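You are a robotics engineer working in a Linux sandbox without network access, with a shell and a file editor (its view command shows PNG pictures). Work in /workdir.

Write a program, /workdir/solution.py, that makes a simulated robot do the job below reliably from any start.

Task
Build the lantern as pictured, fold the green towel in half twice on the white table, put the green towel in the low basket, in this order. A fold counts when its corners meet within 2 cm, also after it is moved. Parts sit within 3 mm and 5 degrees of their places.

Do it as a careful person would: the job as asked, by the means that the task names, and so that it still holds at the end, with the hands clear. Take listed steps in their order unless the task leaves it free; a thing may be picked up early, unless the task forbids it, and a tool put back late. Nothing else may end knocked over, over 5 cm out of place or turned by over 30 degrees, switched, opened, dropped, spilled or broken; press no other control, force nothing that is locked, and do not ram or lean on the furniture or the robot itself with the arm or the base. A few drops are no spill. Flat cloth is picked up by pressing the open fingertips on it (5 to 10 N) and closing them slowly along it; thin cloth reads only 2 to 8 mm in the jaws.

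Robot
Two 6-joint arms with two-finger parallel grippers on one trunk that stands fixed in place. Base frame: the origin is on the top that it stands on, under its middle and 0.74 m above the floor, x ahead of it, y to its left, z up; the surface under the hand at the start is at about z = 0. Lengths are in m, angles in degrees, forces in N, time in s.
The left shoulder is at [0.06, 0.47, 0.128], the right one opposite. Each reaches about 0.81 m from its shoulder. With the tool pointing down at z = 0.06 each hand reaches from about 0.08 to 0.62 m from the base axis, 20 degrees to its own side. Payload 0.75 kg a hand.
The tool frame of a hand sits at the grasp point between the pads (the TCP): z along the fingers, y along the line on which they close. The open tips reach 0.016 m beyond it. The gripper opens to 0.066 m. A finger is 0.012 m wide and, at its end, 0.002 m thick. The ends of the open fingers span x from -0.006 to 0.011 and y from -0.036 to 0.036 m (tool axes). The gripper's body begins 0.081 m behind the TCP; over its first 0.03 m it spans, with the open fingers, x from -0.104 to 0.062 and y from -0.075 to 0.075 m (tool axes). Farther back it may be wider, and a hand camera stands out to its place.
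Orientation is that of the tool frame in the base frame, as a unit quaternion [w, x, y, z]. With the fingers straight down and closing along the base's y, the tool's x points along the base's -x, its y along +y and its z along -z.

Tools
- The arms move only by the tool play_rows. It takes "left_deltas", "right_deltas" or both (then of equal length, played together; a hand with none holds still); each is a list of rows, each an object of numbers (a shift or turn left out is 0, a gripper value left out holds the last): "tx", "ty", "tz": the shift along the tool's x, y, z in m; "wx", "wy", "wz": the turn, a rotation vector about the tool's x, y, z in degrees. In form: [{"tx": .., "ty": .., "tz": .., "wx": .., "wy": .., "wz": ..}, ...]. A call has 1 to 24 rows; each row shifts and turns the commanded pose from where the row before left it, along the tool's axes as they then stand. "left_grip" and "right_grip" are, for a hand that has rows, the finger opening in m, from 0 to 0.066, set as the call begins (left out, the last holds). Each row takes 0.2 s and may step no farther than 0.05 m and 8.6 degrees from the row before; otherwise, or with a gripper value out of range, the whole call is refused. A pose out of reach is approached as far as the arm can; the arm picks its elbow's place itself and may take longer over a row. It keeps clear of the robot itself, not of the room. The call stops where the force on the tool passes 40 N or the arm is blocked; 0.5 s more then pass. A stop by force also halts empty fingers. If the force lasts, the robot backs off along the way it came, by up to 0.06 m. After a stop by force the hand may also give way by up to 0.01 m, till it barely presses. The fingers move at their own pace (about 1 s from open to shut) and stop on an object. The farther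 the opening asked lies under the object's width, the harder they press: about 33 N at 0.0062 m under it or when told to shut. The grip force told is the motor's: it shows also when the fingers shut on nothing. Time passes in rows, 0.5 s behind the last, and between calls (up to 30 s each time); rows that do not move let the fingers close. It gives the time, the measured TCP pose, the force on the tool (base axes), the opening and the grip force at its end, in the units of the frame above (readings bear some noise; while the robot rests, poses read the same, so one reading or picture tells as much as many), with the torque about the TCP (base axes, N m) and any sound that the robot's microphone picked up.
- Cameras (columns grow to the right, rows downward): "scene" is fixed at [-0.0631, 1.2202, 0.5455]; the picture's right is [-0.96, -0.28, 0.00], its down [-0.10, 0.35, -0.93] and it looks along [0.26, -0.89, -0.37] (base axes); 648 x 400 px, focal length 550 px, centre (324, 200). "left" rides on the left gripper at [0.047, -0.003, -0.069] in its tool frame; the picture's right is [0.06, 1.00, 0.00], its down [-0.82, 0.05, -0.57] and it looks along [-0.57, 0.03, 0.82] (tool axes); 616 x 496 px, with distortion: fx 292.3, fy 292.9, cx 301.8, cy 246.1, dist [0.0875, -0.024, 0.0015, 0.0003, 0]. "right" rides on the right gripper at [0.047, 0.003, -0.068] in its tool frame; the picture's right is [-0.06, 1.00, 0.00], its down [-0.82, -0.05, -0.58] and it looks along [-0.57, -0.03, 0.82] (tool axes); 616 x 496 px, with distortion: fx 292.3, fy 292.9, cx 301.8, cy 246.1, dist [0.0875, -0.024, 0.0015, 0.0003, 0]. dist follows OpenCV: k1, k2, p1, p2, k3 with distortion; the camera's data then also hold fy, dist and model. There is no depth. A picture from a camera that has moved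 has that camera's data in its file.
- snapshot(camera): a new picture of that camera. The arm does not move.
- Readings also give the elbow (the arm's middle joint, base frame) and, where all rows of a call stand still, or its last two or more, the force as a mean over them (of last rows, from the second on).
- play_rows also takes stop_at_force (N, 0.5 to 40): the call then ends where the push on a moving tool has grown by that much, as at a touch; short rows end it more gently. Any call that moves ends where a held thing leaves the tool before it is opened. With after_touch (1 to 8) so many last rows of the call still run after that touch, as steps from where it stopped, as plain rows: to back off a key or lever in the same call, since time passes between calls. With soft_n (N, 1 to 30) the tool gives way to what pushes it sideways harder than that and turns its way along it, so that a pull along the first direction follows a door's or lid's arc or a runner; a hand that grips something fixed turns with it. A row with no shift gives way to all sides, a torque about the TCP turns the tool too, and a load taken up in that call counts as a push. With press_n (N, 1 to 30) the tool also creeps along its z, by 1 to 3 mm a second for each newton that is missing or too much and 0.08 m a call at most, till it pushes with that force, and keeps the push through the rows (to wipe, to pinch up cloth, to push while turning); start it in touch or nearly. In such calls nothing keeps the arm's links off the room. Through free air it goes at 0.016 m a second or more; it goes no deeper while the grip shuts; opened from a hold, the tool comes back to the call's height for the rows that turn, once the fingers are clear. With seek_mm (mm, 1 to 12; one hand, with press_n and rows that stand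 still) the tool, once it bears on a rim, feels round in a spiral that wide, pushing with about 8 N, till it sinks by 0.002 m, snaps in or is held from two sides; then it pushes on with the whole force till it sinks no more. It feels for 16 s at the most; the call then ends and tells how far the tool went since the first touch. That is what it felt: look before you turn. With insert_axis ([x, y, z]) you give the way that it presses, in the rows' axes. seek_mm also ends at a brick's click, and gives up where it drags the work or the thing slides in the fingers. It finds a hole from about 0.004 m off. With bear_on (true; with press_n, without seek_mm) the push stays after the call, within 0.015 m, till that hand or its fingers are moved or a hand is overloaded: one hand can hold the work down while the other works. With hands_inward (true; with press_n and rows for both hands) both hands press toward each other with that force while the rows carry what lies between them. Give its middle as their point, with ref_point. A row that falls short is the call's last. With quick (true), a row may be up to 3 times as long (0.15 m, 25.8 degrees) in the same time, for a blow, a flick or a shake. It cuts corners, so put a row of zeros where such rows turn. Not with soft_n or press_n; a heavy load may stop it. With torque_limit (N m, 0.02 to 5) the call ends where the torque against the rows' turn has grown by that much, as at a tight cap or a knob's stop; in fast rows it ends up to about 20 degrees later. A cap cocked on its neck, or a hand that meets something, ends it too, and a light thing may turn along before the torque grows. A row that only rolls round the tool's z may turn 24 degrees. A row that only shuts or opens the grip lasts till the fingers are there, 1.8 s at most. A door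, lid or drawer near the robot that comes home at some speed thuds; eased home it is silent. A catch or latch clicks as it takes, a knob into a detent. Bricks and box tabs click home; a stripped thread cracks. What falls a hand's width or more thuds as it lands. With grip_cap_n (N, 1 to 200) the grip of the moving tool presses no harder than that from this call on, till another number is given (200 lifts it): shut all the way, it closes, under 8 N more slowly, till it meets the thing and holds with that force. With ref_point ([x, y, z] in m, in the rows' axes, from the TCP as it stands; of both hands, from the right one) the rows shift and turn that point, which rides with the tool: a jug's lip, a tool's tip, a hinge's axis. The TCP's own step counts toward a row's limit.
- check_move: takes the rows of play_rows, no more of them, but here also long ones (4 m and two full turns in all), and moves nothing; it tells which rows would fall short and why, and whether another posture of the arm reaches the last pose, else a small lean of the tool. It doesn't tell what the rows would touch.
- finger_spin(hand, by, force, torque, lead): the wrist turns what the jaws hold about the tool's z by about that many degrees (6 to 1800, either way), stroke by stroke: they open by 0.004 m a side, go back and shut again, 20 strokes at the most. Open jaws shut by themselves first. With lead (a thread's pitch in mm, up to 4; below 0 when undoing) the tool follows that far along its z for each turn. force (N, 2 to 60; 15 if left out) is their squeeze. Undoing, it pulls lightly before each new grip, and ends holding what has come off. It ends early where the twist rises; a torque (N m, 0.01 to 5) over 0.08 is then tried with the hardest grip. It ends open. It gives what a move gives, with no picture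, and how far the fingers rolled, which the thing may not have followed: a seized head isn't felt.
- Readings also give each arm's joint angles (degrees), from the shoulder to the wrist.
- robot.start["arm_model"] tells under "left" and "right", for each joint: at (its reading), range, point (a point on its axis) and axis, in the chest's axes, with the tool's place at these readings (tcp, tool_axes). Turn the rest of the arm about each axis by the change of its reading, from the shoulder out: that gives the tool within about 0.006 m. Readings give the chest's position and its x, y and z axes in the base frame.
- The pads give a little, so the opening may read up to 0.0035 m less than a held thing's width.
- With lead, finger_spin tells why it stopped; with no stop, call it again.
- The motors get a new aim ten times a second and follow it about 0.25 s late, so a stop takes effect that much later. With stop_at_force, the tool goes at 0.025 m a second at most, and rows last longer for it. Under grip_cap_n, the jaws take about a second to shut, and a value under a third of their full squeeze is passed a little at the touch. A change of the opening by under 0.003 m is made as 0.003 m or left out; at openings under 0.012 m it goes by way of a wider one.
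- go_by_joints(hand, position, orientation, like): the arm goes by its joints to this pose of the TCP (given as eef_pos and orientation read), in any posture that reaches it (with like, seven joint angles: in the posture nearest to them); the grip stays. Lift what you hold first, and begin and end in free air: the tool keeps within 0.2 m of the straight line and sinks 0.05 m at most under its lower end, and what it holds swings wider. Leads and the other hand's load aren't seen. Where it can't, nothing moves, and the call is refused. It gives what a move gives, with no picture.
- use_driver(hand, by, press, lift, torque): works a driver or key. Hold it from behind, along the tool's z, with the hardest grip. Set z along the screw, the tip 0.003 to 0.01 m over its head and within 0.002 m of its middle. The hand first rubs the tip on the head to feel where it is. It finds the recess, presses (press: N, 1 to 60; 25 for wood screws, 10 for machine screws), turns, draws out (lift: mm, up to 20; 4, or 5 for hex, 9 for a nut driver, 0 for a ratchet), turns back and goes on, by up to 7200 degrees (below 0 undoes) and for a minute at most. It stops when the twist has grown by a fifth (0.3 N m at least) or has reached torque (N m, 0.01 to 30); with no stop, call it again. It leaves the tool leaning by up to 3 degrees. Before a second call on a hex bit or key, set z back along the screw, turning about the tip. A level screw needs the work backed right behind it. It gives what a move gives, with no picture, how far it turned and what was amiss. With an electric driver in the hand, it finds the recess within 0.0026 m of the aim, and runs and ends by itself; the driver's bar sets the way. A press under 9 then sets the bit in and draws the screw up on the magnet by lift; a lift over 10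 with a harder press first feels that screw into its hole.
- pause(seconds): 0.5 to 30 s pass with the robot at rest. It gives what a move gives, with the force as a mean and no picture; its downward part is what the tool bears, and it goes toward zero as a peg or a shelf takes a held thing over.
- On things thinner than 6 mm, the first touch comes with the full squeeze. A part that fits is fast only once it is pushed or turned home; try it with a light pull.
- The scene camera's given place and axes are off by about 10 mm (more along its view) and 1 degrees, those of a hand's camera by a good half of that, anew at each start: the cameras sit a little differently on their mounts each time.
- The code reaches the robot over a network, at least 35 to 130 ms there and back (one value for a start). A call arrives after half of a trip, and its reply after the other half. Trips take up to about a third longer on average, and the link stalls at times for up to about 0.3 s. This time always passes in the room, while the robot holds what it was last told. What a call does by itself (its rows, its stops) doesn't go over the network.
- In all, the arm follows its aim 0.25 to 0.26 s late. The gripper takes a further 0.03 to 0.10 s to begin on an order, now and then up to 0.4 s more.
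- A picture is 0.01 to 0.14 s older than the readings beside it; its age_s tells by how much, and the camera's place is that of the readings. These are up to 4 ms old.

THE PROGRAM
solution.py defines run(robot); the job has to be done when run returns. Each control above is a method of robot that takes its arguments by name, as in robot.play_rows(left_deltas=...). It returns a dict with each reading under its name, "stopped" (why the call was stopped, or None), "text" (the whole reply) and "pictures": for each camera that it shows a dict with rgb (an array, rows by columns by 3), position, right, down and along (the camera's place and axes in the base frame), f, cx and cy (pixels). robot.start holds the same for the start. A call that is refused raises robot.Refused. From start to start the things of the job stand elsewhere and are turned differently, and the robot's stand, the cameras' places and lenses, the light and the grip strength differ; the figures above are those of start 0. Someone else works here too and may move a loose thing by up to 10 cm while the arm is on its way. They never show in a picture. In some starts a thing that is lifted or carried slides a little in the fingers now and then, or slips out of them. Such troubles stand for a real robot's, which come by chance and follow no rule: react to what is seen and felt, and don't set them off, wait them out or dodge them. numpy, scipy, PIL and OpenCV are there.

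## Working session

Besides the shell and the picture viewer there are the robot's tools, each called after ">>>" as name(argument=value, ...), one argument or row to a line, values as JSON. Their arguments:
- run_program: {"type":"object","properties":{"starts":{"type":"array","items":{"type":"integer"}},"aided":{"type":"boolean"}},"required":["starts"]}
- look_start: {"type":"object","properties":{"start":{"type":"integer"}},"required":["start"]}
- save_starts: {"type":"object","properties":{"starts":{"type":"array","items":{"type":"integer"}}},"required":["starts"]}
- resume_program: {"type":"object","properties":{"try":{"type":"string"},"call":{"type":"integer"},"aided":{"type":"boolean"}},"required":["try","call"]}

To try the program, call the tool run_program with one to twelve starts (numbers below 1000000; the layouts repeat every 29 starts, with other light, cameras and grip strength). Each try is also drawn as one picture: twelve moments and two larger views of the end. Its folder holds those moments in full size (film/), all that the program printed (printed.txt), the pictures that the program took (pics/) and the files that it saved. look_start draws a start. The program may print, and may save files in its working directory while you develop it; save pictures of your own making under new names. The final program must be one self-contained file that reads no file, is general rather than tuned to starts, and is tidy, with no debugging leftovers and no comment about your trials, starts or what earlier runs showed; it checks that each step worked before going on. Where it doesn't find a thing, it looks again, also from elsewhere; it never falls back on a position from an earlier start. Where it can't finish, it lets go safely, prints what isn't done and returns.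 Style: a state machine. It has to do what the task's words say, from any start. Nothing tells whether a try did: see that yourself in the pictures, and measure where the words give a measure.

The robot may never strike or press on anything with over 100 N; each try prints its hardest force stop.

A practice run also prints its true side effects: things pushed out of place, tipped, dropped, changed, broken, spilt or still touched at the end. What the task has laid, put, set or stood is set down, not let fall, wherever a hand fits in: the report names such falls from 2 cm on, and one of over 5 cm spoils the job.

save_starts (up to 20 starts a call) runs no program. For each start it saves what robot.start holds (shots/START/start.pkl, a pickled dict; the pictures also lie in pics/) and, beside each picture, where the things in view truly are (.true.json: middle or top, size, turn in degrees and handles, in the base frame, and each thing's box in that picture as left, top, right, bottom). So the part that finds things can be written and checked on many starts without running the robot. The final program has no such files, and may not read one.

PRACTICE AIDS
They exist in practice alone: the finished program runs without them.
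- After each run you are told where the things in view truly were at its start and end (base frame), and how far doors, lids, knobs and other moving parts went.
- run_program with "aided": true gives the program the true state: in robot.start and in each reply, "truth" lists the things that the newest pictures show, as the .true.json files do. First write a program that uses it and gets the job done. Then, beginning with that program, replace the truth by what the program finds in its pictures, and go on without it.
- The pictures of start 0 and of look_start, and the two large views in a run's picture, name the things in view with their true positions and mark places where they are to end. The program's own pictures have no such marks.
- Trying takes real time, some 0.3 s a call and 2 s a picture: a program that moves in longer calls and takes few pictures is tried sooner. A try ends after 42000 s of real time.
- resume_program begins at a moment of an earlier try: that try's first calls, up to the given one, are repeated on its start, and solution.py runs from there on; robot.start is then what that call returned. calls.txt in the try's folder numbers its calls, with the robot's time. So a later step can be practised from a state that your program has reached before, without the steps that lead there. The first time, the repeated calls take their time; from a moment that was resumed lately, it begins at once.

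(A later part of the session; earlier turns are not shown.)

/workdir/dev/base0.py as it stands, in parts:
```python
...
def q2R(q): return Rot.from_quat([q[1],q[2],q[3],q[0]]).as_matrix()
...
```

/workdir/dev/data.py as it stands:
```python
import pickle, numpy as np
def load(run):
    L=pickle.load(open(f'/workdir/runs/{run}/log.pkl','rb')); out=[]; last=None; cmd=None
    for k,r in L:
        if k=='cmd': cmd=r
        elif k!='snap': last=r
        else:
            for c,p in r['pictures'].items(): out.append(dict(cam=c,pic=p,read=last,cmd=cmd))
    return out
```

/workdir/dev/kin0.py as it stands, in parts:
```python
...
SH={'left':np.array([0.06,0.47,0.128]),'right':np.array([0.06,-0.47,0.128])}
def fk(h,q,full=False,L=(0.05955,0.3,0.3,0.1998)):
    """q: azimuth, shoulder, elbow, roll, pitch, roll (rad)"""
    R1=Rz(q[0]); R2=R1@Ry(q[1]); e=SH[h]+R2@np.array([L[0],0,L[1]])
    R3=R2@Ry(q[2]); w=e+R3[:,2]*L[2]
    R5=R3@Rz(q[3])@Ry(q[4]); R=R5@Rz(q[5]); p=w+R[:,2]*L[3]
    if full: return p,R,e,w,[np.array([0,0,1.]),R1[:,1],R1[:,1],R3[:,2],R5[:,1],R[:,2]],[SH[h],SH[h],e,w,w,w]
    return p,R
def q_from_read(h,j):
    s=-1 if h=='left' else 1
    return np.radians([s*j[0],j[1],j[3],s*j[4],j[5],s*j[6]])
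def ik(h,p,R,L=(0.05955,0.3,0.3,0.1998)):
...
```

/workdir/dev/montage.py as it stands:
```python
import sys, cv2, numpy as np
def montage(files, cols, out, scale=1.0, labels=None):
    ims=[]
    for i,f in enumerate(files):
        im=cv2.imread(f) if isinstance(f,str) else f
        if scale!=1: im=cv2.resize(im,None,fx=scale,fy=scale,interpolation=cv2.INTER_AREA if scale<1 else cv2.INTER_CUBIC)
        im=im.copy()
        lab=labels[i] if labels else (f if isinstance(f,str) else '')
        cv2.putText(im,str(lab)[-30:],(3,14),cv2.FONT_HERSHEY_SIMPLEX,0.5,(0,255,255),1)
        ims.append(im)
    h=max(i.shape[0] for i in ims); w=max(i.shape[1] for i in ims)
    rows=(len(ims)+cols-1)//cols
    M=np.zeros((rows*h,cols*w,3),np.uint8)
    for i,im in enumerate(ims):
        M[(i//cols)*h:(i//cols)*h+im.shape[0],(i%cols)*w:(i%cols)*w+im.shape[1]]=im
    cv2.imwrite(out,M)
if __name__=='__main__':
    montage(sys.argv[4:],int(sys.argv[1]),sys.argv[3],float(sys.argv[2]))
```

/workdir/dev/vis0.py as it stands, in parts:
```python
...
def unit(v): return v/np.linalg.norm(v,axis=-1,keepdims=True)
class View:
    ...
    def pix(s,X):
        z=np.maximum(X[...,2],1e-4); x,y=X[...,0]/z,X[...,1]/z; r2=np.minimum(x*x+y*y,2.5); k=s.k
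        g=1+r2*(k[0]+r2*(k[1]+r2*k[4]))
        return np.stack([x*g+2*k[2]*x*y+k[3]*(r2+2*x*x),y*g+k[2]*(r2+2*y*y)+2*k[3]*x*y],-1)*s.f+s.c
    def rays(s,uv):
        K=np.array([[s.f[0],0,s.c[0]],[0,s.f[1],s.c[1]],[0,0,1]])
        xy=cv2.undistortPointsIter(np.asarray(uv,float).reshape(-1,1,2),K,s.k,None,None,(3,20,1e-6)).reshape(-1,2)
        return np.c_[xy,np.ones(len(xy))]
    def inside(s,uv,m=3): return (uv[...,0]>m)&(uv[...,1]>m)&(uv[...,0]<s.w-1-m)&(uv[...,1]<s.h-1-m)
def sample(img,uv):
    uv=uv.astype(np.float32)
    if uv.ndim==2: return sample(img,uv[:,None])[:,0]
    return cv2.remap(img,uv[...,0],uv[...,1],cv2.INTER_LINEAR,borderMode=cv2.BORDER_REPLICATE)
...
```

```bash
cd /workdir; cat > dev/cal3.py <<'EOF'
import sys; sys.path.insert(0,'dev')
from kin0 import *
from base0 import q2R
import pickle
from scipy.optimize import least_squares
np.set_printoptions(precision=2,suppress=True,linewidth=220)
P=pickle.load(open('out/poses.pkl','rb'))
M={}
for h in('left','right'):
    E=[e for e in P if e[2]==h]
    t=[];rr=[];t2=[]
    for ri,i,_,pos,Rc,x,cov,rd,cmd in E:
        p=np.array(rd[h+'_eef_pos']);R=q2R(rd[h+'_orientation']); t.append(R.T@(pos-p)); rr.append(R.T@Rc)
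        p2,R2=fk(h,q_from_read(h,rd[h+'_joint angles'])); t2.append(R2.T@(pos-p2))
    t=np.array(t);t2=np.array(t2); Rm=Rot.from_matrix(rr).mean(); M[h]=(t.mean(0),Rm.as_matrix())
    print(h,(t.mean(0)*1e3).round(3).tolist(),t.std(0)*1e3,t2.mean(0)*1e3,t2.std(0)*1e3,np.degrees(Rm.as_rotvec()).round(3).tolist(),np.degrees((Rot.from_matrix(rr)*Rm.inv()).as_rotvec()).std(0))
pickle.dump(M,open('out/mount.pkl','wb'))
def grav(h,q):
    p,R,e,w,ax,pt=fk(h,q,True)
    ms=[((SH[h]+e)/2,0.8,1),((e+w)/2,0.9,2),(w+R[:,2]*0.08+R[:,0]*-0.01,0.8,5)]
    return np.array([sum(ax[j]@np.cross(c-pt[j],[0,0,-9.81*m]) for c,m,k in ms if k>=j) for j in range(6)])
for h in('left','right'):
  for run in range(3):
    E=[e for e in P if e[2]==h and e[0]==run]
    Q=[];T=[];G=[];W=[]
    for ri,i,_,pos,Rc,x,cov,rd,cmd in E:
        R=Rc@M[h][1].T; q=ik(h,pos-R@M[h][0],R); Q.append(q); G.append(grav(h,q))
        T.append((pos+x[:3]/1e3,Rot.from_rotvec(np.radians(x[3:])).as_matrix()@Rc)); W.append(np.linalg.cholesky(np.linalg.inv(cov+np.diag([.2]*3+[.03]*3)**2)).T)
    def model(z,q,g):
        dq=z[:6]+z[12:18]*g+z[18:24]*np.tanh(g/0.05)
        p,R=fk(h,q+np.radians(dq)); return p+R@(M[h][0]+z[6:9]/1e3),R@Rot.from_rotvec(np.radians(z[9:12])).as_matrix()@M[h][1]
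    def err(z):
        out=[]
        for q,g,(tp,tR) in zip(Q,G,T):
            p,R=model(z,q,g); out.append(np.r_[(tp-p)*1e3,np.degrees(Rot.from_matrix(tR@R.T).as_rotvec())])
        return np.array(out)
    for mode,sg in [('off',np.r_[[3]*6,[6]*3,[.6]*3,[1e-4]*12]),('sag',np.r_[[3]*6,[6]*3,[.6]*3,[3]*6,[1e-4]*6]),('play',np.r_[[3]*6,[6]*3,[.6]*3,[3]*6,[1]*6])]:
        r=least_squares(lambda z:np.r_[np.einsum('nij,nj->ni',W,err(z)).ravel(),z/sg],np.zeros(24),loss='soft_l1',f_scale=2)
        z=r.x; print(h,run,mode,'off',z[:6],'mount',z[6:12],'sag',z[12:18],'play',z[18:],'rms',1.48*np.median(np.abs(err(z)),0))
    if run==0 and h=='left':
        print(np.array(G).mean(0),np.array(G).std(0)); print(err(z)[-12:])
EOF
time python3 dev/cal3.py
```

```text
left [46.93, -2.702, -68.49] [0.5  0.46 0.19] [ 46.89  -2.72 -68.53] [0.51 0.5  0.24] [-28.139, -26.384, 83.633] [0.05 0.06 0.08]
right [47.129, 2.772, -67.739] [0.41 0.58 0.29] [ 47.09   2.82 -67.82] [0.43 0.65 0.35] [-26.912, -28.604, 90.162] [0.06 0.06 0.08]
left 0 off off [-1.41 -0.46  0.68  3.13 -1.53 -1.31] mount [-3.14 -0.64  5.82  0.54  0.16 -0.04] sag [-0.  0. -0.  0. -0. -0.] play [-0. -0.  0.  0. -0. -0.] rms [0.46 0.59 0.35 0.1  0.06 0.03]
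left 0 sag off [-1.41 -0.56  2.18  3.11 -1.49 -1.31] mount [-3.36 -0.54  5.94  0.53  0.11 -0.05] sag [ 0.    0.02 -0.41  0.41  0.34 -0.17] play [-0. -0.  0. -0.  0.  0.] rms [0.39 0.63 0.22 0.09 0.06 0.03]
left 0 play off [-1.41 -0.5   1.96  3.1  -1.49 -1.31] mount [-3.35 -0.54  5.93  0.53  0.11 -0.05] sag [ 0.    0.02 -0.4   0.59  0.27 -0.17] play [ 0.   -0.06  0.21 -0.04  0.01 -0.  ] rms [0.37 0.61 0.23 0.08 0.06 0.03]
[ 0.    3.82  3.66  0.03  0.04 -0.  ] [0.   1.59 0.09 0.14 0.09 0.01]
[[ 0.16 -0.26 -0.17  0.02  0.01 -0.01]
 [-0.   -0.18  0.07  0.01  0.03 -0.01]
 [ 0.22 -0.33  0.15  0.02  0.03 -0.01]
 [ 0.14 -0.37  0.08  0.02  0.02  0.  ]
 [ 0.19 -0.41 -0.04  0.03  0.01 -0.01]
 [ 0.13 -0.48  0.02  0.03  0.02 -0.02]
 [ 0.27 -0.34 -0.01  0.    0.01 -0.02]
 [ 0.12 -0.36 -0.06 -0.01  0.04 -0.01]
 [ 0.22 -0.38  0.15  0.06  0.02 -0.01]
 [ 0.02 -0.33  0.01  0.03  0.02 -0.01]
 [ 0.15 -0.43  0.01  0.02  0.03 -0.01]
 [-0.05 -0.47 -0.01  0.01  0.01 -0.01]]
left 1 off off [-1.48 -0.38  0.53  3.04 -1.5  -2.52] mount [-9.67 -0.17  3.14 -0.26 -0.12 -0.09] sag [ 0.  0. -0.  0. -0.  0.] play [ 0. -0.  0.  0. -0.  0.] rms [0.46 0.57 0.36 0.1  0.08 0.04]
left 1 sag off [-1.48 -0.45  1.51  3.02 -1.45 -2.51] mount [-9.86 -0.1   3.27 -0.28 -0.17 -0.09] sag [ 0.    0.01 -0.27  0.39  0.12  0.73] play [ 0. -0.  0. -0.  0.  0.] rms [0.45 0.6  0.34 0.11 0.09 0.05]
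left 1 play off [-1.48 -0.41  1.34  3.02 -1.45 -2.51] mount [-9.87 -0.09  3.27 -0.28 -0.17 -0.09] sag [-0.    0.01 -0.26  0.57  0.05  0.22] play [ 0.   -0.05  0.15 -0.04  0.01  0.02] rms [0.46 0.63 0.34 0.1  0.09 0.05]
left 2 off off [-1.5  -0.48  0.69  3.1  -1.53 -1.67] mount [ 7.95 -2.51 -9.81 -0.59  0.15 -0.05] sag [-0.  0. -0.  0. -0. -0.] play [ 0. -0.  0.  0. -0. -0.] rms [0.56 0.73 0.52 0.13 0.07 0.04]
left 2 sag off [-1.51 -0.64  1.92  3.08 -1.48 -1.68] mount [ 7.65 -2.38 -9.8  -0.61  0.09 -0.05] sag [-0.    0.03 -0.33  0.49  0.22 -1.09] play [-0. -0.  0. -0. -0. -0.] rms [0.5  0.74 0.41 0.11 0.09 0.05]
left 2 play off [-1.51 -0.57  1.75  3.07 -1.48 -1.67] mount [ 7.66 -2.38 -9.81 -0.61  0.09 -0.05] sag [ 0.    0.03 -0.33  0.7   0.25 -0.17] play [ 0.   -0.06  0.19 -0.05 -0.01 -0.06] rms [0.51 0.68 0.41 0.12 0.09 0.05]
right 0 off off [ 0.03  0.65 -0.27 -1.55  2.16 -0.5 ] mount [ 5.01 -2.94 -7.93 -0.48 -0.66  0.01] sag [-0. -0.  0. -0.  0.  0.] play [ 0.  0. -0. -0.  0.  0.] rms [0.8  0.52 0.81 0.06 0.09 0.05]
right 0 sag off [ 0.    1.11 -0.93 -1.56  2.17 -0.54] mount [ 5.63 -2.55 -8.57 -0.48 -0.54  0.  ] sag [-0.   -0.04  0.12 -0.64 -0.31  1.17] play [ 0.  0. -0. -0.  0.  0.] rms [0.75 0.52 0.67 0.08 0.07 0.03]
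right 0 play off [ 0.    1.   -0.85 -1.56  1.97 -0.54] mount [ 5.63 -2.55 -8.57 -0.48 -0.55  0.  ] sag [-0.   -0.04  0.13 -0.6  -0.32  0.12] play [ 0.    0.11 -0.09 -0.01  0.2   0.06] rms [0.75 0.53 0.67 0.08 0.07 0.03]
right 1 off off [-0.05  0.68 -0.24 -1.56  2.13 -0.15] mount [-4.33 -0.8   1.87 -0.05 -0.21 -0.  ] sag [-0. -0.  0. -0.  0.  0.] play [ 0.  0. -0. -0.  0.  0.] rms [0.9  0.66 1.   0.1  0.08 0.05]
right 1 sag off [-0.08  1.18 -0.61 -1.57  2.14 -0.19] mount [-3.65 -0.46  1.22 -0.04 -0.1  -0.01] sag [ 0.   -0.04  0.05 -0.65 -0.31  1.42] play [-0.  0. -0. -0.  0.  0.] rms [0.63 0.72 0.62 0.12 0.06 0.05]
right 1 play off [-0.08  1.06 -0.57 -1.57  1.98 -0.19] mount [-3.66 -0.47  1.23 -0.04 -0.1  -0.01] sag [-0.   -0.04  0.05 -0.57 -0.33 -0.01] play [ 0.    0.12 -0.06 -0.01  0.16  0.08] rms [0.62 0.7  0.62 0.11 0.07 0.05]
right 2 off off [ 0.    0.54 -0.16 -1.58  2.16 -0.39] mount [ 1.7  -1.97 -7.87  0.47  0.31  0.  ] sag [ 0. -0.  0. -0.  0.  0.] play [ 0.  0. -0. -0.  0.  0.] rms [0.44 0.6  0.8  0.06 0.07 0.04]
right 2 sag off [-0.03  0.98  0.02 -1.57  2.15 -0.44] mount [ 2.22 -1.64 -8.49  0.49  0.4  -0.  ] sag [-0.   -0.04 -0.08 -0.52 -0.2   0.81] play [ 0.  0.  0. -0.  0.  0.] rms [0.59 0.45 0.62 0.09 0.04 0.04]
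right 2 play off [-0.03  0.88  0.01 -1.57  1.98 -0.44] mount [ 2.22 -1.64 -8.48  0.49  0.4  -0.  ] sag [-0.   -0.04 -0.08 -0.5  -0.2   0.06] play [-0.    0.1   0.   -0.    0.17  0.04] rms [0.58 0.45 0.62 0.09 0.04 0.04]
real	0m24.754s
user	0m24.888s
sys	0m0.048s
```

```bash
cd /workdir; cat > dev/cal4.py <<'EOF'
exec(open('dev/cal3.py').read().split("for h in('left','right'):\n  for run")[0].replace("    print(h,(t.mean","    0 and print(h,(t.mean"))
for h in('left','right'):
  for run in range(3):
   for src in ['tcp','mix','joint']:
    E=[e for e in P if e[2]==h and e[0]==run]
    Q=[];T=[];G=[];W=[]
    for ri,i,_,pos,Rc,x,cov,rd,cmd in E:
        R=Rc@M[h][1].T; p=np.array(rd[h+'_eef_pos'])
        q={'tcp':lambda:ik(h,p,q2R(rd[h+'_orientation'])),'mix':lambda:ik(h,p,R),'joint':lambda:q_from_read(h,rd[h+'_joint angles'])}[src](); Q.append(q); G.append(grav(h,q))
        T.append((pos+x[:3]/1e3,Rot.from_rotvec(np.radians(x[3:])).as_matrix()@Rc)); W.append(np.linalg.cholesky(np.linalg.inv(cov+np.diag([.2]*3+[.03]*3)**2)).T)
    def model(z,q,g):
        dq=z[:6]+z[12:18]*g
        p,R=fk(h,q+np.radians(dq)); return p+R@(M[h][0]+z[6:9]/1e3),R@Rot.from_rotvec(np.radians(z[9:12])).as_matrix()@M[h][1]
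    def err(z):
        out=[]
        for q,g,(tp,tR) in zip(Q,G,T):
            p,R=model(z,q,g); out.append(np.r_[(tp-p)*1e3,np.degrees(Rot.from_matrix(tR@R.T).as_rotvec())])
        return np.array(out)
    for mode,sg in [('off',np.r_[[3]*6,[6]*3,[.6]*3,[1e-4]*6]),('sag',np.r_[[3]*6,[6]*3,[.6]*3,[3]*6])]:
        if src!='mix' and mode=='sag': continue
        r=least_squares(lambda z:np.r_[np.einsum('nij,nj->ni',W,err(z)).ravel(),z/sg],np.zeros(18),loss='soft_l1',f_scale=2)
        z=r.x; print(h,run,src,mode,'off',z[:6],'mount',z[6:12],'sag',z[12:18],'rms',1.48*np.median(np.abs(err(z)),0))
EOF
time python3 dev/cal4.py
```

```text
left 0 tcp off off [-1.47 -0.42  0.57  3.15 -1.48 -1.41] mount [-3.14 -0.92  6.14  0.56  0.15 -0.05] sag [-0.  0. -0.  0. -0. -0.] rms [0.55 0.76 0.42 0.07 0.09 0.06]
left 0 mix off off [-1.46 -0.42  0.6   3.12 -1.51 -1.36] mount [-3.19 -0.91  5.98  0.54  0.17 -0.04] sag [ 0.  0. -0.  0. -0. -0.] rms [0.53 0.65 0.38 0.1  0.06 0.03]
left 0 mix sag off [-1.47 -0.5   2.12  3.11 -1.46 -1.36] mount [-3.38 -0.81  6.14  0.52  0.12 -0.05] sag [ 0.    0.02 -0.41  0.37  0.35  0.24] rms [0.45 0.66 0.26 0.09 0.06 0.03]
left 0 joint off off [-1.48 -0.43  0.6   3.17 -1.52 -1.45] mount [-3.15 -0.96  5.99  0.58  0.11 -0.05] sag [ 0.  0. -0.  0. -0. -0.] rms [0.54 0.61 0.52 0.11 0.08 0.06]
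left 1 tcp off off [-1.46 -0.42  0.59  3.13 -1.5  -2.41] mount [-9.3  -0.29  3.04 -0.22 -0.12 -0.08] sag [ 0.  0. -0.  0. -0.  0.] rms [0.39 0.54 0.44 0.12 0.1  0.06]
left 1 mix off off [-1.41 -0.43  0.59  3.06 -1.5  -2.46] mount [-9.31 -0.29  3.05 -0.25 -0.13 -0.09] sag [-0.  0. -0.  0. -0.  0.] rms [0.44 0.53 0.44 0.09 0.07 0.04]
left 1 mix sag off [-1.42 -0.52  2.    3.04 -1.45 -2.46] mount [-9.53 -0.19  3.19 -0.26 -0.18 -0.09] sag [-0.    0.02 -0.38  0.43  0.24  0.55] rms [0.4  0.69 0.35 0.1  0.09 0.05]
left 1 joint off off [-1.45 -0.43  0.62  3.13 -1.53 -2.45] mount [-9.4  -0.26  2.91 -0.23 -0.17 -0.09] sag [ 0.  0. -0.  0. -0.  0.] rms [0.4  0.65 0.49 0.12 0.1  0.05]
left 2 tcp off off [-1.45 -0.4   0.61  3.13 -1.52 -1.68] mount [ 7.9  -2.4  -9.78 -0.55  0.14 -0.05] sag [ 0.  0. -0.  0. -0. -0.] rms [0.51 0.69 0.44 0.12 0.08 0.05]
left 2 mix off off [-1.46 -0.42  0.61  3.11 -1.52 -1.62] mount [ 7.86 -2.39 -9.74 -0.58  0.15 -0.05] sag [ 0.  0. -0.  0. -0. -0.] rms [0.51 0.63 0.5  0.12 0.06 0.04]
left 2 mix sag off [-1.46 -0.52  1.81  3.09 -1.48 -1.63] mount [ 7.62 -2.28 -9.73 -0.6   0.1  -0.05] sag [-0.    0.02 -0.32  0.42  0.15 -0.94] rms [0.44 0.6  0.33 0.11 0.09 0.05]
left 2 joint off off [-1.46 -0.41  0.65  3.13 -1.55 -1.72] mount [ 7.78 -2.38 -9.95 -0.56  0.11 -0.05] sag [-0.  0. -0.  0. -0. -0.] rms [0.46 0.58 0.53 0.12 0.09 0.05]
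right 0 tcp off off [-0.02  0.63 -0.27 -1.59  2.11 -0.56] mount [ 5.32 -2.91 -8.03 -0.55 -0.58  0.  ] sag [ 0. -0.  0. -0.  0.  0.] rms [0.83 0.49 0.66 0.09 0.11 0.04]
right 0 mix off off [-0.03  0.67 -0.25 -1.55  2.13 -0.56] mount [ 5.23 -2.91 -8.37 -0.51 -0.66  0.  ] sag [-0. -0.  0. -0.  0.  0.] rms [0.68 0.57 0.69 0.07 0.09 0.04]
right 0 mix sag off [-0.05  1.09 -0.61 -1.57  2.11 -0.59] mount [ 5.76 -2.57 -8.94 -0.51 -0.58 -0.  ] sag [ 0.   -0.04  0.05 -0.53 -0.14  1.06] rms [0.84 0.63 0.55 0.09 0.06 0.03]
right 0 joint off off [-0.    0.62 -0.26 -1.6   2.15 -0.5 ] mount [ 5.19 -3.13 -7.95 -0.57 -0.68  0.01] sag [-0. -0.  0. -0.  0.  0.] rms [0.89 0.56 0.67 0.08 0.06 0.05]
right 1 tcp off off [-0.01  0.64 -0.24 -1.57  2.09 -0.03] mount [-4.03 -0.5   2.18 -0.02 -0.19  0.  ] sag [-0. -0.  0. -0.  0.  0.] rms [0.68 0.53 0.9  0.09 0.07 0.05]
right 1 mix off off [-0.01  0.67 -0.21 -1.56  2.11 -0.12] mount [-4.28 -0.55  1.74 -0.03 -0.22 -0.  ] sag [-0. -0.  0. -0.  0.  0.] rms [0.89 0.67 0.98 0.09 0.07 0.05]
right 1 mix sag off [-0.04  1.15 -0.32 -1.56  2.1  -0.16] mount [-3.71 -0.23  1.18 -0.02 -0.13 -0.01] sag [-0.   -0.04 -0.01 -0.55 -0.17  1.33] rms [0.63 0.52 0.68 0.11 0.05 0.04]
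right 1 joint off off [ 0.01  0.68 -0.29 -1.53  2.09  0.01] mount [-3.87 -0.57  1.9   0.   -0.21  0.  ] sag [-0. -0.  0. -0.  0. -0.] rms [0.93 0.58 0.63 0.05 0.05 0.06]
right 2 tcp off off [-0.01  0.58 -0.21 -1.56  2.08 -0.46] mount [ 1.51 -1.98 -7.75  0.42  0.38 -0.  ] sag [ 0. -0.  0. -0.  0.  0.] rms [0.4  0.46 0.86 0.11 0.07 0.07]
right 2 mix off off [-0.01  0.63 -0.2  -1.58  2.09 -0.4 ] mount [ 1.38 -1.86 -8.19  0.47  0.32 -0.  ] sag [ 0. -0.  0. -0.  0.  0.] rms [0.56 0.45 0.9  0.06 0.08 0.04]
right 2 mix sag off [-0.04  1.07 -0.33 -1.57  2.07 -0.45] mount [ 1.86 -1.55 -8.75  0.48  0.4  -0.  ] sag [-0.   -0.04 -0.   -0.48 -0.14  0.58] rms [0.44 0.57 0.62 0.1  0.04 0.04]
right 2 joint off off [-0.03  0.62 -0.29 -1.53  2.14 -0.43] mount [ 1.56 -1.91 -7.83  0.45  0.32 -0.  ] sag [-0. -0.  0. -0.  0.  0.] rms [0.54 0.56 0.88 0.07 0.07 0.04]
real	0m22.675s
user	0m22.776s
sys	0m0.048s
```

```bash
cd /workdir; cat > dev/cal5.py <<'EOF'
import sys; sys.path.insert(0,'dev')
from vis0 import *
from data import load
import pickle
from montage import montage
np.set_printoptions(precision=2,suppress=True,linewidth=200)
M=pickle.load(open('out/mount.pkl','rb'))
MT={('left',0):[-3.19,-0.91,5.98,0.54,0.17,0],('left',1):[-9.31,-0.29,3.05,-0.25,-0.13,0],('left',2):[7.86,-2.39,-9.74,-0.58,0.15,0],
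('right',0):[5.23,-2.91,-8.37,-0.51,-0.66,0],('right',1):[-4.28,-0.55,1.74,-0.03,-0.22,0],('right',2):[1.38,-1.86,-8.19,0.47,0.32,0]}
def cam(h,m): return M[h][0]+np.array(m[:3])/1e3,Rot.from_rotvec(np.radians(m[3:])).as_matrix()@M[h][1]
V=[]
for ri,run in enumerate(['006_start13','006_start42','006_start71']):
    D=load(run)
    for i in list(range(57,63))+list(range(89,95)):
        v=View(D[i]['pic']); v.lin=np.ascontiguousarray(cv2.GaussianBlur((v.raw[...,1]/255.).astype(np.float32)**2.2,(0,0),0.7)); v.c=v.c-0.5
        V.append((D[i]['cam'],ri,v,D[i]['read'][D[i]['cam']+'_gripper_width']))
v=V[0][2]; t,R=cam('left',MT['left',0])
def ray(u,w): return R@v.rays([[615-u,495-w]])[0]
def plane(a,b,w):
    n=np.cross(ray(*a),ray(*b)); return n,n@(t-[0,w/2,0])
def pt(uv,other):
    d=ray(*uv); o=t-[0,0.033,0]; n,c=other; return o+d*(c-n@o)/(n@d)
A2=plane((228,0),(280,275),.0201); B2=plane((280,275),(277,304),.0201); C2=plane((277,304),(20,193),.0201)
L=np.array([[pt((121,60),A2),pt((205,270),A2)],[pt((205,270),B2),pt((197,300),B2)],[pt((197,300),C2),pt((60,242),C2)]])*1e3
print(L)
def pts(L,k,s,w,f): 
    P=(L[k,0]+(L[k,1]-L[k,0])*f[:,None])/1e3; P[:,1]=s*(P[:,1]+w/2); return P
keys=list(MT); x=np.r_[L.ravel(),np.concatenate([MT[k] for k in keys])]; x0=x.copy()
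def unp(x): return x[:18].reshape(3,2,3),{k:x[18+6*i:24+6*i] for i,k in enumerate(keys)}
for it,reach in enumerate([14,8,4,3,2]):
    L,mt=unp(x); ms=[]
    for h,ri,v,w in V:
        t,R=cam(h,mt[h,ri])
        for s in(1,-1):
            for k in range(3):
                f=np.linspace(0.2,0.8,6) if k==1 else np.linspace(0.06,0.94,25)
                uv=v.pix((pts(L,k,s,w,f)-t)@R); tg=unit(v.pix((pts(L,k,s,w,f+0.01)-t)@R)-uv); n=np.c_[tg[:,1],-tg[:,0]]*s
                ss=np.arange(-reach-1,reach+1.01,0.5); prof=sample(v.lin,uv[:,None]+n[:,None]*ss[None,:,None])
                if it==0 and k==0 and h=='left' and ri==0 and w>.06: print(prof[10,[0,-1]])
                g=prof[:,2:]-prof[:,:-2]; ss=ss[1:-1]; kk=g[:,1:-1].argmax(1)+1; i=np.arange(len(kk)); a,b,c=g[i,kk-1],g[i,kk],g[i,kk+1]
                e=uv+n*(ss[kk]+0.25*(a-c)/np.minimum(a-2*b+c,-1e-9))[:,None]; ok=(b>0.01)&v.inside(e)&(b>=a)&(b>=c)
                ms.append((h,ri,v,w,s,k,f[ok],e[ok],n[ok]))
    def res(x,pr=True):
        L,mt=unp(x); cams={k:cam(k[0],mt[k]) for k in keys}
        r=[((v.pix((pts(L,k,s,w,f)-cams[h,ri][0])@cams[h,ri][1])-e)*n).sum(1) for h,ri,v,w,s,k,f,e,n in ms]
        if not pr: return r
        return np.concatenate(r+[(x[:18]-x0[:18])/20,(x[18:]-x0[18:])/np.tile([1.5,1.5,1.5,.1,.1,3],6)])
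    x=least_squares(res,x,loss='soft_l1',f_scale=0.3,max_nfev=8).x
    r=res(x,False); print(it,sum(map(len,r)),[np.median(np.abs(np.concatenate([a for a,m in zip(r,ms) if m[5]==k]))).round(2) for k in range(3)])
L,mt=unp(x); print(L.round(2).tolist())
for k in keys: print(k,mt[k],mt[k]-MT[k])
for w in [.066,.055,.045,.035,.02,.01]: print(w,[np.median(np.concatenate([a for a,m in zip(r,ms) if m[5]==k and m[4]==s and abs(m[3]-w)<.002])).round(2) for s in(1,-1) for k in range(3)])
EOF
time python3 dev/cal5.py
```

```text
[[[-17.44   3.86 -34.41]
  [ -0.9   -1.15  15.74]]

 [[ -0.74  -1.29  15.45]
  [  8.99  -1.6   15.87]]

 [[  9.2   -1.81  15.39]
  [ -2.14  35.92   6.53]]]
[0.01 0.37]
[0.01 0.37]
0 3732 [np.float64(0.42), np.float64(0.49), np.float64(1.46)]
1 3834 [np.float64(0.17), np.float64(0.25), np.float64(1.48)]
2 3571 [np.float64(0.12), np.float64(0.15), np.float64(0.25)]
3 3585 [np.float64(0.11), np.float64(0.13), np.float64(0.14)]
4 3809 [np.float64(0.12), np.float64(0.14), np.float64(0.15)]
[[[-21.26, 4.87, -32.07], [-3.09, -0.22, 18.24]], [[-2.18, -0.14, 17.27], [5.54, -0.1, 17.25]], [[7.94, 6.7, 8.55], [15.74, 20.54, -27.09]]]
('left', 0) [-4.91  0.35  6.58  0.44  0.12  0.54] [-1.72  1.26  0.6  -0.1  -0.05  0.54]
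('left', 1) [-11.12   0.21   3.68  -0.4   -0.31  -0.44] [-1.81  0.5   0.63 -0.15 -0.18 -0.44]
('left', 2) [ 6.02 -1.45 -8.9  -0.67  0.23  0.25] [-1.84  0.94  0.84 -0.09  0.08  0.25]
('right', 0) [ 6.27 -0.91 -5.62 -0.37 -0.57  0.01] [1.04 2.   2.75 0.14 0.09 0.01]
('right', 1) [-3.01  1.85  4.69  0.09 -0.28  0.51] [ 1.27  2.4   2.95  0.12 -0.06  0.51]
('right', 2) [ 2.56  0.18 -5.67  0.56  0.3   0.1 ] [ 1.18  2.04  2.52  0.09 -0.02  0.1 ]
0.066 [np.float64(0.03), np.float64(0.16), np.float64(-0.05), np.float64(0.07), np.float64(0.07), np.float64(-0.05)]
0.055 [np.float64(-0.06), np.float64(-0.06), np.float64(0.02), np.float64(-0.07), np.float64(-0.09), np.float64(0.03)]
0.045 [np.float64(0.02), np.float64(0.01), np.float64(-0.02), np.float64(0.03), np.float64(0.02), np.float64(0.02)]
0.035 [np.float64(-0.0), np.float64(0.04), np.float64(0.02), np.float64(0.05), np.float64(-0.0), np.float64(0.05)]
0.02 [np.float64(-0.09), np.float64(-0.06), np.float64(0.12), np.float64(-0.08), np.float64(-0.14), np.float64(0.17)]
0.01 [np.float64(0.07), np.float64(0.03), np.float64(0.09), np.float64(0.08), np.float64(0.09), np.float64(0.13)]
real	0m9.808s
user	0m11.550s
sys	0m0.444s
```

```bash
cd /workdir; cat > dev/cal6.py <<'EOF'
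exec(open('dev/cal3.py').read().split("for h in('left','right'):\n  for run")[0].replace("    print(h,(t.mean","    0 and print(h,(t.mean"))
for h in('left','right'):
  for run in range(3):
    E=[e for e in P if e[2]==h and e[0]==run and (e[1]<45 or 64<=e[1]<89)]
    qc=np.array([ik(h,e[8]['p'],e[8]['R']) for e in E]); qm=np.array([ik(h,e[7][h+'_eef_pos'],e[4]@M[h][1].T) for e in E])
    G=np.array([grav(h,q) for q in qc])[1:]
    d=np.degrees(qc[1:]-qm[:-1]); er=np.degrees(qm-qc)[1:]
    s=''
    for j in range(6):
        ok=np.abs(d[:,j])>1.5; sg=np.sign(d[ok,j]); A=np.c_[-sg,np.ones(ok.sum())]
        if j==1: A=np.c_[A,G[ok,j]-4,-sg*(G[ok,j]-4)]
        c=np.linalg.lstsq(A,er[ok,j],rcond=None)[0]; s+=f' | {c} {np.std(er[ok,j]-A@c):.2f}'
    print(h,run,s)
EOF
python3 dev/cal6.py
```

```text
left 0  | [ 0.09 -0.02] 0.21 | [0.48 0.09 0.07 0.05] 0.18 | [0.4  0.06] 0.26 | [ 0.08 -0.2 ] 0.25 | [0.21 0.01] 0.21 | [ 0.13 -0.03] 0.27
left 1  | [0.04 0.04] 0.26 | [0.43 0.11 0.07 0.06] 0.18 | [0.33 0.13] 0.22 | [ 0.06 -0.28] 0.27 | [ 0.18 -0.04] 0.18 | [0.1  0.27] 0.32
left 2  | [ 0.   -0.05] 0.27 | [ 0.48 -0.    0.09  0.06] 0.21 | [0.38 0.23] 0.25 | [ 0.01 -0.06] 0.31 | [ 0.18 -0.19] 0.20 | [ 0.06 -0.06] 0.36
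right 0  | [0.12 0.03] 0.23 | [ 2.33 -2.05  0.66 -0.38] 0.33 | [ 0.17 -0.23] 0.71 | [ 0.11 -0.24] 0.22 | [0.09 0.29] 0.34 | [0.23 0.03] 0.23
right 1  | [0.11 0.07] 0.15 | [ 0.89 -0.79  0.33  0.  ] 0.35 | [ 0.43 -0.02] 0.67 | [ 0.18 -0.36] 0.22 | [0.22 0.22] 0.40 | [0.19 0.27] 0.21
right 2  | [ 0.11 -0.04] 0.16 | [ 1.65 -1.47  0.45 -0.21] 0.21 | [0.1  0.04] 0.58 | [ 0.19 -0.18] 0.21 | [-0.01  0.17] 0.35 | [ 0.21 -0.1 ] 0.19
```

```bash
cd /workdir; mkdir -p src; cat > src/10_geometry.py <<'EOF'
"""Builds the candle lantern, folds the green towel twice and lays it in the low basket.

Both arms read their own place a few degrees wrong, so each one first calibrates itself
from what its hand camera sees. A state machine (class Job) then does the steps in order
and checks each of them by eye or by touch before it goes on.
"""
import cv2
import numpy as np
from scipy.optimize import least_squares
from scipy.spatial.transform import Rotation

MM = 0.001
UP = np.array([0.0, 0.0, 1.0])


class Trouble(Exception):
    """A step has not worked; the state machine decides what follows."""


# ---------------------------------------------------------------- geometry

def unit(v):
    return v / np.maximum(np.linalg.norm(v, axis=-1, keepdims=True), 1e-12)


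def length(v):
    return float(np.linalg.norm(v))


def at_height(xy, z):
    return np.array([xy[0], xy[1], z])


def heading(v):
    return float(np.degrees(np.arctan2(v[1], v[0])))


def direction(degrees):
    return np.array([np.cos(np.radians(degrees)), np.sin(np.radians(degrees)), 0.0])


def wrapped(degrees):
    return (degrees + 180) % 360 - 180


def about_y(degrees):
    c, s = np.cos(np.radians(degrees)), np.sin(np.radians(degrees))
    return np.array([[c, 0, s], [0, 1, 0], [-s, 0, c]])


def about_z(degrees):
    c, s = np.cos(np.radians(degrees)), np.sin(np.radians(degrees))
    return np.array([[c, -s, 0], [s, c, 0], [0, 0, 1]])


def turned(vector):
    """Rotation matrix of a rotation vector in degrees."""
    return cv2.Rodrigues(np.radians(np.asarray(vector, float)))[0]


def turn_of(R):
    """Rotation vector in degrees of a rotation matrix."""
    return np.degrees(Rotation.from_matrix(R).as_rotvec())


def hand_axes(yaw, lean=0.0):
    """Fingers down, the camera looking toward `yaw`, the tips leaning that way by `lean`."""
    return about_z(yaw) @ about_y(180 - lean)


class Pose:
    def __init__(self, p=(0, 0, 0), R=None):
        self.p = np.array(p, float)
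        self.R = np.eye(3) if R is None else R

    @staticmethod
    def of(vector):
        """From a shift in mm and a rotation vector in degrees."""
        return Pose(np.asarray(vector[:3]) * MM, turned(vector[3:]))

    def __mul__(self, other):
        return Pose(self.p + self.R @ other.p, self.R @ other.R)

    def inverse(self):
        return Pose(-self.p @ self.R, self.R.T)

    def outward(self, points):
        return points @ self.R.T + self.p

    def inward(self, points):
        return (points - self.p) @ self.R

    def shifted(self, shift):
        return Pose(self.p + shift, self.R)

    def toward(self, other, share):
        return Pose(self.p + (other.p - self.p) * share, self.R @ turned(turn_of(self.R.T @ other.R) * share))

    def tilt(self):
        return float(np.degrees(np.arccos(np.clip(self.R[2, 2], -1, 1))))

EOF
cat > src/20_camera.py <<'EOF'

# ---------------------------------------------------------------- pictures

def sample(image, pixels):
    pixels = np.asarray(pixels, np.float32)
    if pixels.ndim == 2:
        return sample(image, pixels[:, None])[:, 0]
    return cv2.remap(image, pixels[..., 0], pixels[..., 1], cv2.INTER_LINEAR, borderMode=cv2.BORDER_REPLICATE)


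def blurred(image, sigma):
    return cv2.GaussianBlur(image, (0, 0), sigma)


def disc(radius):
    return cv2.getStructuringElement(cv2.MORPH_ELLIPSE, (2 * radius + 1, 2 * radius + 1))


def find_steps(image, pixels, normals, reach):
    """The steepest rise of `image` along each normal: its place and its share of the brightness there."""
    steps = np.arange(-reach - 1, reach + 1.01, 0.5)
    profile = sample(image, pixels[:, None] + normals[:, None] * steps[:, None])
    rise = profile[:, 2:] - profile[:, :-2]
    best, rows = rise[:, 1:-1].argmax(1) + 1, np.arange(len(pixels))
    before, peak, after = rise[rows, best - 1], rise[rows, best], rise[rows, best + 1]
    offset = steps[best + 1] + 0.25 * (before - after) / np.minimum(before - 2 * peak + after, -1e-9)
    contrast = peak / (np.abs(profile[rows, best + 1]) + 0.01) * ((peak >= before) & (peak >= after))
    return pixels + normals * np.clip(offset, -reach, reach)[:, None], contrast


# Outline of a finger as its camera sees it (mm, tool frame, y from the pad outward):
# the far edge, the end and the near edge.
FINGER_EDGES = np.array([[[-20.56, 4.87, -33.32], [-1.90, -0.36, 16.0]],
                         [[-1.48, -0.14, 16.0], [6.24, -0.10, 16.0]],
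                         [[7.20, 4.14, 13.89], [16.44, 20.54, -28.34]]])


def finger_points(points, side, opening):
    return (np.asarray(points) * MM + [0, opening / 2, 0]) * [1, side, 1]


class View:
    """A picture of a hand camera, with the readings that tell where it was taken from."""

    def __init__(self, picture, arm):
        self.arm, self.joints, self.opening = arm, arm.joints, arm.opening
        self.focal = np.array([picture["f"], picture["fy"]])
        self.centre = np.array([picture["cx"], picture["cy"]]) - 0.5
        self.lens = np.array(picture["dist"], float)
        self.light = blurred((picture["rgb"].astype(np.float32) / 255) ** 2.2, 0.7)
        self.height, self.width = self.light.shape[:2]
        bright = self.light[self.light[..., 1] >= np.percentile(self.light[..., 1], 85)]
        self.light /= np.median(bright, axis=0)
        self.place()

    def place(self):
        """Takes the camera's pose and the fingers' outline from the arm's present calibration."""
        self.tool = self.arm.true_pose(self.joints)
        self.camera = self.tool * self.arm.mount
        far, end, near = FINGER_EDGES
        outline = np.array([far[0] + (far[0] - far[1]) * 0.6, far[1], near[0] + [-1, -4.5, 3], near[1],
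                            near[1] + [4, 15, -6], near[1] + [4, 70, -6], [-20, 70, -50]])
        outline = np.vstack([np.linspace(a, b, 8) for a, b in zip(outline, np.roll(outline, -1, 0))])
        fingers = np.zeros((self.height, self.width), np.uint8)
        for side in (1, -1):
            points = self.arm.mount.inward(finger_points(outline, side, self.opening))
            cv2.fillPoly(fingers, [np.int32(self.pixels(points))], 1)
        self.clear = 1 - cv2.dilate(fingers, disc(5)).astype(np.float32)
        self.clear[:3] = self.clear[-3:] = self.clear[:, :3] = self.clear[:, -3:] = 0

    def pixels(self, points):
        """Pixels of points in the camera's frame."""
        depth = np.maximum(points[..., 2], 1e-3)
        x, y = points[..., 0] / depth, points[..., 1] / depth
        k1, k2, p1, p2, k3 = self.lens
        r2 = np.minimum(x * x + y * y, 2.2)
        gain = 1 + r2 * (k1 + r2 * (k2 + r2 * k3))
        bent = [x * gain + 2 * p1 * x * y + p2 * (r2 + 2 * x * x), y * gain + p1 * (r2 + 2 * y * y) + 2 * p2 * x * y]
        return np.clip(np.stack(bent, -1) * self.focal + self.centre, -1e4, 1e4)

    def project(self, points):
        return self.pixels(self.camera.inward(points))

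    def shows(self, pixels):
        return sample(self.clear, pixels) > 0.99

    def from_above(self, chart, z=0.0):
        """The picture laid on the level z as a chart, and where that is valid."""
        pixels = self.project(chart.points(z))
        return sample(self.light, pixels), self.shows(pixels)


class Chart:
    """A grid on the table; rows run along x, columns along y."""

    def __init__(self, low, high, step):
        self.low, self.step = np.array(low[:2], float), step
        self.shape = tuple(np.ceil((np.array(high[:2]) - self.low) / step).astype(int))

    def points(self, z=0.0):
        xy = self.place(np.moveaxis(np.indices(self.shape), 0, -1))
        return np.dstack([xy, np.full(self.shape, z)])

    def place(self, cells):
        return self.low + np.asarray(cells) * self.step

    def cell(self, points):
        return (np.asarray(points)[..., :2] - self.low) / self.step

    def lookup(self, image, points):
        return sample(image.astype(np.float32), self.cell(points)[..., ::-1])


def find_mount(views, nominal):
    """Where the camera sits on the hand, from the outline of the open fingers."""
    view = views[0]
    image = np.ascontiguousarray(np.max([v.light[..., 1] for v in views], axis=0))

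    def outline(start):
        shares = [np.linspace(start, 0.94, 24), np.linspace(0.25, 0.75, 6), np.linspace(0.06, 1 - start, 24)]
        points = np.vstack([a + (b - a) * s[:, None] for (a, b), s in zip(FINGER_EDGES, shares)])
        ahead = points + np.vstack([np.tile(unit(b - a), (len(s), 1)) for (a, b), s in zip(FINGER_EDGES, shares)])
        both = [np.vstack([finger_points(p, side, view.opening) for side in (1, -1)]) for p in (points, ahead)]
        return both[0], both[1], np.repeat([1, -1], len(points))[:, None]

    def mount(error):
        return Pose(nominal.p + error[:3] * MM, turned(error[3:]) @ nominal.R)

    def drawn(error, points, ahead, sides):
        pixels = view.pixels(mount(error).inward(points))
        along = unit(view.pixels(mount(error).inward(ahead)) - pixels)
        return pixels, along[:, ::-1] * [1, -1] * sides

    shifts = np.mgrid[-22:23:2, -16:17:2, -22:23:2].reshape(3, -1).T
    tips = outline(0.45)
    normals = drawn(np.zeros(6), *tips)[1]
    pixels = view.pixels(nominal.inward(tips[0][None] - shifts[:, None] * MM))
    bright = blurred(np.clip(image / 0.25, 0, 1), 2.5)
    score = (sample(bright, pixels + 5 * normals) - sample(bright, pixels - 5 * normals)).mean(1)
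    error = np.r_[shifts[score.argmax()], 0.0, 0.0, 0.0]
    for start, reach in ((0.45, 9), (0.25, 6), (0.06, 4), (0.06, 2)):
        edges = outline(start)
        pixels, normals = drawn(error, *edges)
        found, contrast = find_steps(image, pixels, normals, reach)
        good = (contrast > 0.3) & (found > 3).all(1) & (found < [view.width - 4, view.height - 4]).all(1)

        def misfit(e):
            gaps = ((drawn(e, *edges)[0] - found) * normals).sum(1)
            return np.r_[gaps[good] / 0.6, e[:3] / 8, e[3:] / 0.7]

        fit = least_squares(misfit, error, loss="cauchy")
        error = fit.x
    if (np.abs(fit.fun[:-6]) < 1).sum() < 55:
        raise Trouble("the fingers do not stand out in the pictures")
    return mount(error)

EOF
cat > src/30_arm.py <<'EOF'

# ---------------------------------------------------------------- arms

UPPER_ARM, FOREARM, HAND = np.array([0.05955, 0.0, 0.3]), 0.3, 0.1998
JOINT_LIMITS = np.array([[-172, -100, 22, -100, 12, -170], [172, 67, 174, 100, 122, 170]])
FRICTION = np.array([0.25, 0.5, 0.4, 0.25, 0.25, 0.25])    # how far each joint trails its command, degrees
OPEN, TIP = 0.066, 0.016                                   # widest opening; fingertips beyond the TCP


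class Arm:
    """One arm: its kinematics, its calibration and its moves. Poses are true poses unless named otherwise."""

    def __init__(self, rig, side):
        self.rig, self.side = rig, side
        start = rig.robot.start
        self.shoulder = np.add(start["arm_model"][side]["point"][1], start["chest position"])
        self.errors = np.zeros(9)          # joint offsets (degrees), shift of the hand on the wrist (mm)
        self.read(start)
        picture = start["pictures"][side]
        axes = Rotation.from_matrix(np.c_[picture["right"], picture["down"], picture["along"]]).as_matrix()
        self.mount = self.read_pose.inverse() * Pose(picture["position"], axes)
        self.command = self.read_pose

    def read(self, reply):
        w, x, y, z = reply[self.side + "_orientation"]
        self.read_pose = Pose(reply[self.side + "_eef_pos"], Rotation.from_quat([x, y, z, w]).as_matrix())
        self.joints = self.solve(self.read_pose, stretch=True)
        self.opening = reply[self.side + "_gripper_width"]
        self.force = np.array(reply[self.side + "_ft_force"])

    def chain(self, joints):
        upper = about_z(joints[0]) @ about_y(joints[1])
        fore = upper @ about_y(joints[2])
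        R = fore @ about_z(joints[3]) @ about_y(joints[4]) @ about_z(joints[5])
        return Pose(self.shoulder + upper @ UPPER_ARM + fore[:, 2] * FOREARM + R[:, 2] * HAND, R)

    def solve(self, pose, stretch=False):
        """Joint angles, elbow up, for a pose as the arm reads it; None beyond its reach."""
        wrist = pose.p - pose.R[:, 2] * HAND - self.shoulder
        upper, skew = length(UPPER_ARM), np.arctan2(UPPER_ARM[0], UPPER_ARM[2])
        cosine = (wrist @ wrist - upper ** 2 - FOREARM ** 2) / (2 * upper * FOREARM)
        if abs(cosine) > 1 and not stretch:
            return None
        bend = np.arccos(np.clip(cosine, -1, 1))
        lift = (np.arctan2(length(wrist[:2]), wrist[2]) - skew
                - np.arctan2(FOREARM * np.sin(bend), upper + FOREARM * np.cos(bend)))
        waist, lift, elbow = heading(wrist), np.degrees(lift), np.degrees(bend + skew)
        M = (about_z(waist) @ about_y(lift + elbow)).T @ pose.R
        return np.array([waist, lift, elbow, heading(M[:, 2]), np.degrees(np.arccos(np.clip(M[2, 2], -1, 1))),
                         heading([-M[2, 0], M[2, 1]])])

    def true_pose(self, joints, errors=None):
        errors = self.errors if errors is None else errors
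        return self.chain(joints + errors[:6]) * Pose(errors[6:] * MM)

    def joints_for(self, pose):
        """The readings at which the hand truly has this pose; None where it cannot."""
        joints = self.solve(pose * Pose(-self.errors[6:] * MM))
        if joints is None:
            return None
        joints = joints - self.errors[:6]
        return joints if (JOINT_LIMITS[0] < joints).all() and (joints < JOINT_LIMITS[1]).all() else None

    def reaches(self, *poses):
        return all(self.joints_for(pose) is not None for pose in poses)

    @property
    def pose(self):
        return self.true_pose(self.joints)

    def bearing(self, point):
        return heading(np.asarray(point)[:2] - self.shoulder[:2])

    def rows_to(self, joints):
        """Rows that take the command to these joint angles."""
        goal = self.chain(joints)
        whole = self.command.inverse() * goal
        count = int(max(length(whole.p) / 0.048, length(turn_of(whole.R)) / 8.4)) + 1
        start, rows = self.command, []
        for i in range(count):
            pose = start.toward(goal, (i + 1) / count)
            step = self.command.inverse() * pose
            rows.append(dict(zip(("tx", "ty", "tz", "wx", "wy", "wz"), map(float, np.r_[step.p, turn_of(step.R)]))))
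            self.command = pose
        return rows

    def look(self):
        return View(self.rig.robot.snapshot(camera=self.side)["pictures"][self.side], self)


class Rig:
    def __init__(self, robot):
        self.robot = robot
        self.left, self.right = Arm(self, "left"), Arm(self, "right")

    def take(self, reply):
        self.left.read(reply)
        self.right.read(reply)
        return reply

EOF
cat > dev/exp_fine.py <<'EOF'
def run(robot):
    import time
    np.set_printoptions(precision=2,suppress=True,linewidth=200)
    rig=Rig(robot); a=rig.left; rng=np.random.default_rng(0)
    def byj(a,pose):
        q=Rotation.from_matrix(pose.R).as_quat(); t=time.time()
        r=rig.take(robot.go_by_joints(hand=a.side,position=[float(v) for v in pose.p],orientation=[float(q[3]),*map(float,q[:3])])); a.command=pose
        print('byj t',r['t'],'%.1fs'%(time.time()-t),r['stopped'],(a.read_pose.p-pose.p)*1e3,a.joints-a.solve(pose),[k for k in r if k not in robot.start])
    def play(qs,still=0):
        rows=[r for q in qs for r in a.rows_to(q)]+[{'tx':0.}]*still
        return rig.take(robot.play_rows(left_deltas=rows))
    byj(rig.right,Pose([0.33,-0.45,0.25],hand_axes(0)))
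    def jac(q): return np.stack([(a.chain(q+d*0.01).p-a.chain(q).p)/0.01 for d in np.eye(6)],1)
    for trial in range(8):
        az=rng.uniform(-70,-10); r=rng.uniform(0.22,0.5); T=Pose(a.shoulder*[1,1,0]+direction(az)*r+UP*0.11,hand_axes(az)); qt=a.solve(T)
        for mode in ['dither','push','backoff']:
            byj(a,T.shifted(UP*0.04))
            errs=[]; bias=np.zeros(6)
            q0=a.joints; play([a.solve(T.shifted(UP*0.04*(1-s)))+FRICTION*np.sign(qt-q0)*(np.abs(qt-q0)>0.5) for s in (0.33,0.66,1)]); errs.append((a.read_pose.p-T.p)*1e3)
            c=qt.copy(); gain=np.ones(3)
            for it in range(5):
                e=T.p-a.read_pose.p
                if mode=='dither':
                    if it: c[:3]+=np.linalg.solve(jac(qt)[:,:3],e)
                    play([c+FRICTION*k for k in (2.2,-1.9,1.6,-1.3,1.0,-0.7,0)])
                elif mode=='push':
                    J=jac(a.joints)[:,:3]; dq=np.linalg.solve(J,e); big=np.abs(dq)*np.linalg.norm(J,axis=0)>0.0003
                    c=a.joints.copy(); c[:3]+=big*(dq+np.sign(dq)*FRICTION[:3]*gain); before=a.joints
                    play([c]); moved=(a.joints-before)[:3]*np.sign(dq)
                    gain=np.where(big&(moved<0.4*np.abs(dq)),gain+0.25,np.where(big&(moved>1.5*np.abs(dq)),gain-0.15,gain))
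                else:
                    if it: c[:3]+=0.8*np.linalg.solve(jac(qt)[:,:3],e)
                    s=np.sign(qt-a.solve(T.shifted(UP*0.01))); s[[0,3,5]]=[1,0,0]
                    play([c-s*FRICTION*3,c-s*FRICTION*3,c-s*FRICTION,c+s*FRICTION*0.5,c+s*FRICTION])
                errs.append((a.read_pose.p-T.p)*1e3)
            print(trial,'%.2f'%r,mode,' '.join('%.1f/%.1f'%(length(e[:2]),e[2]) for e in errs))
EOF
cat src/10* src/20* src/30* dev/exp_fine.py > solution.py
```

```text
(no output)
```

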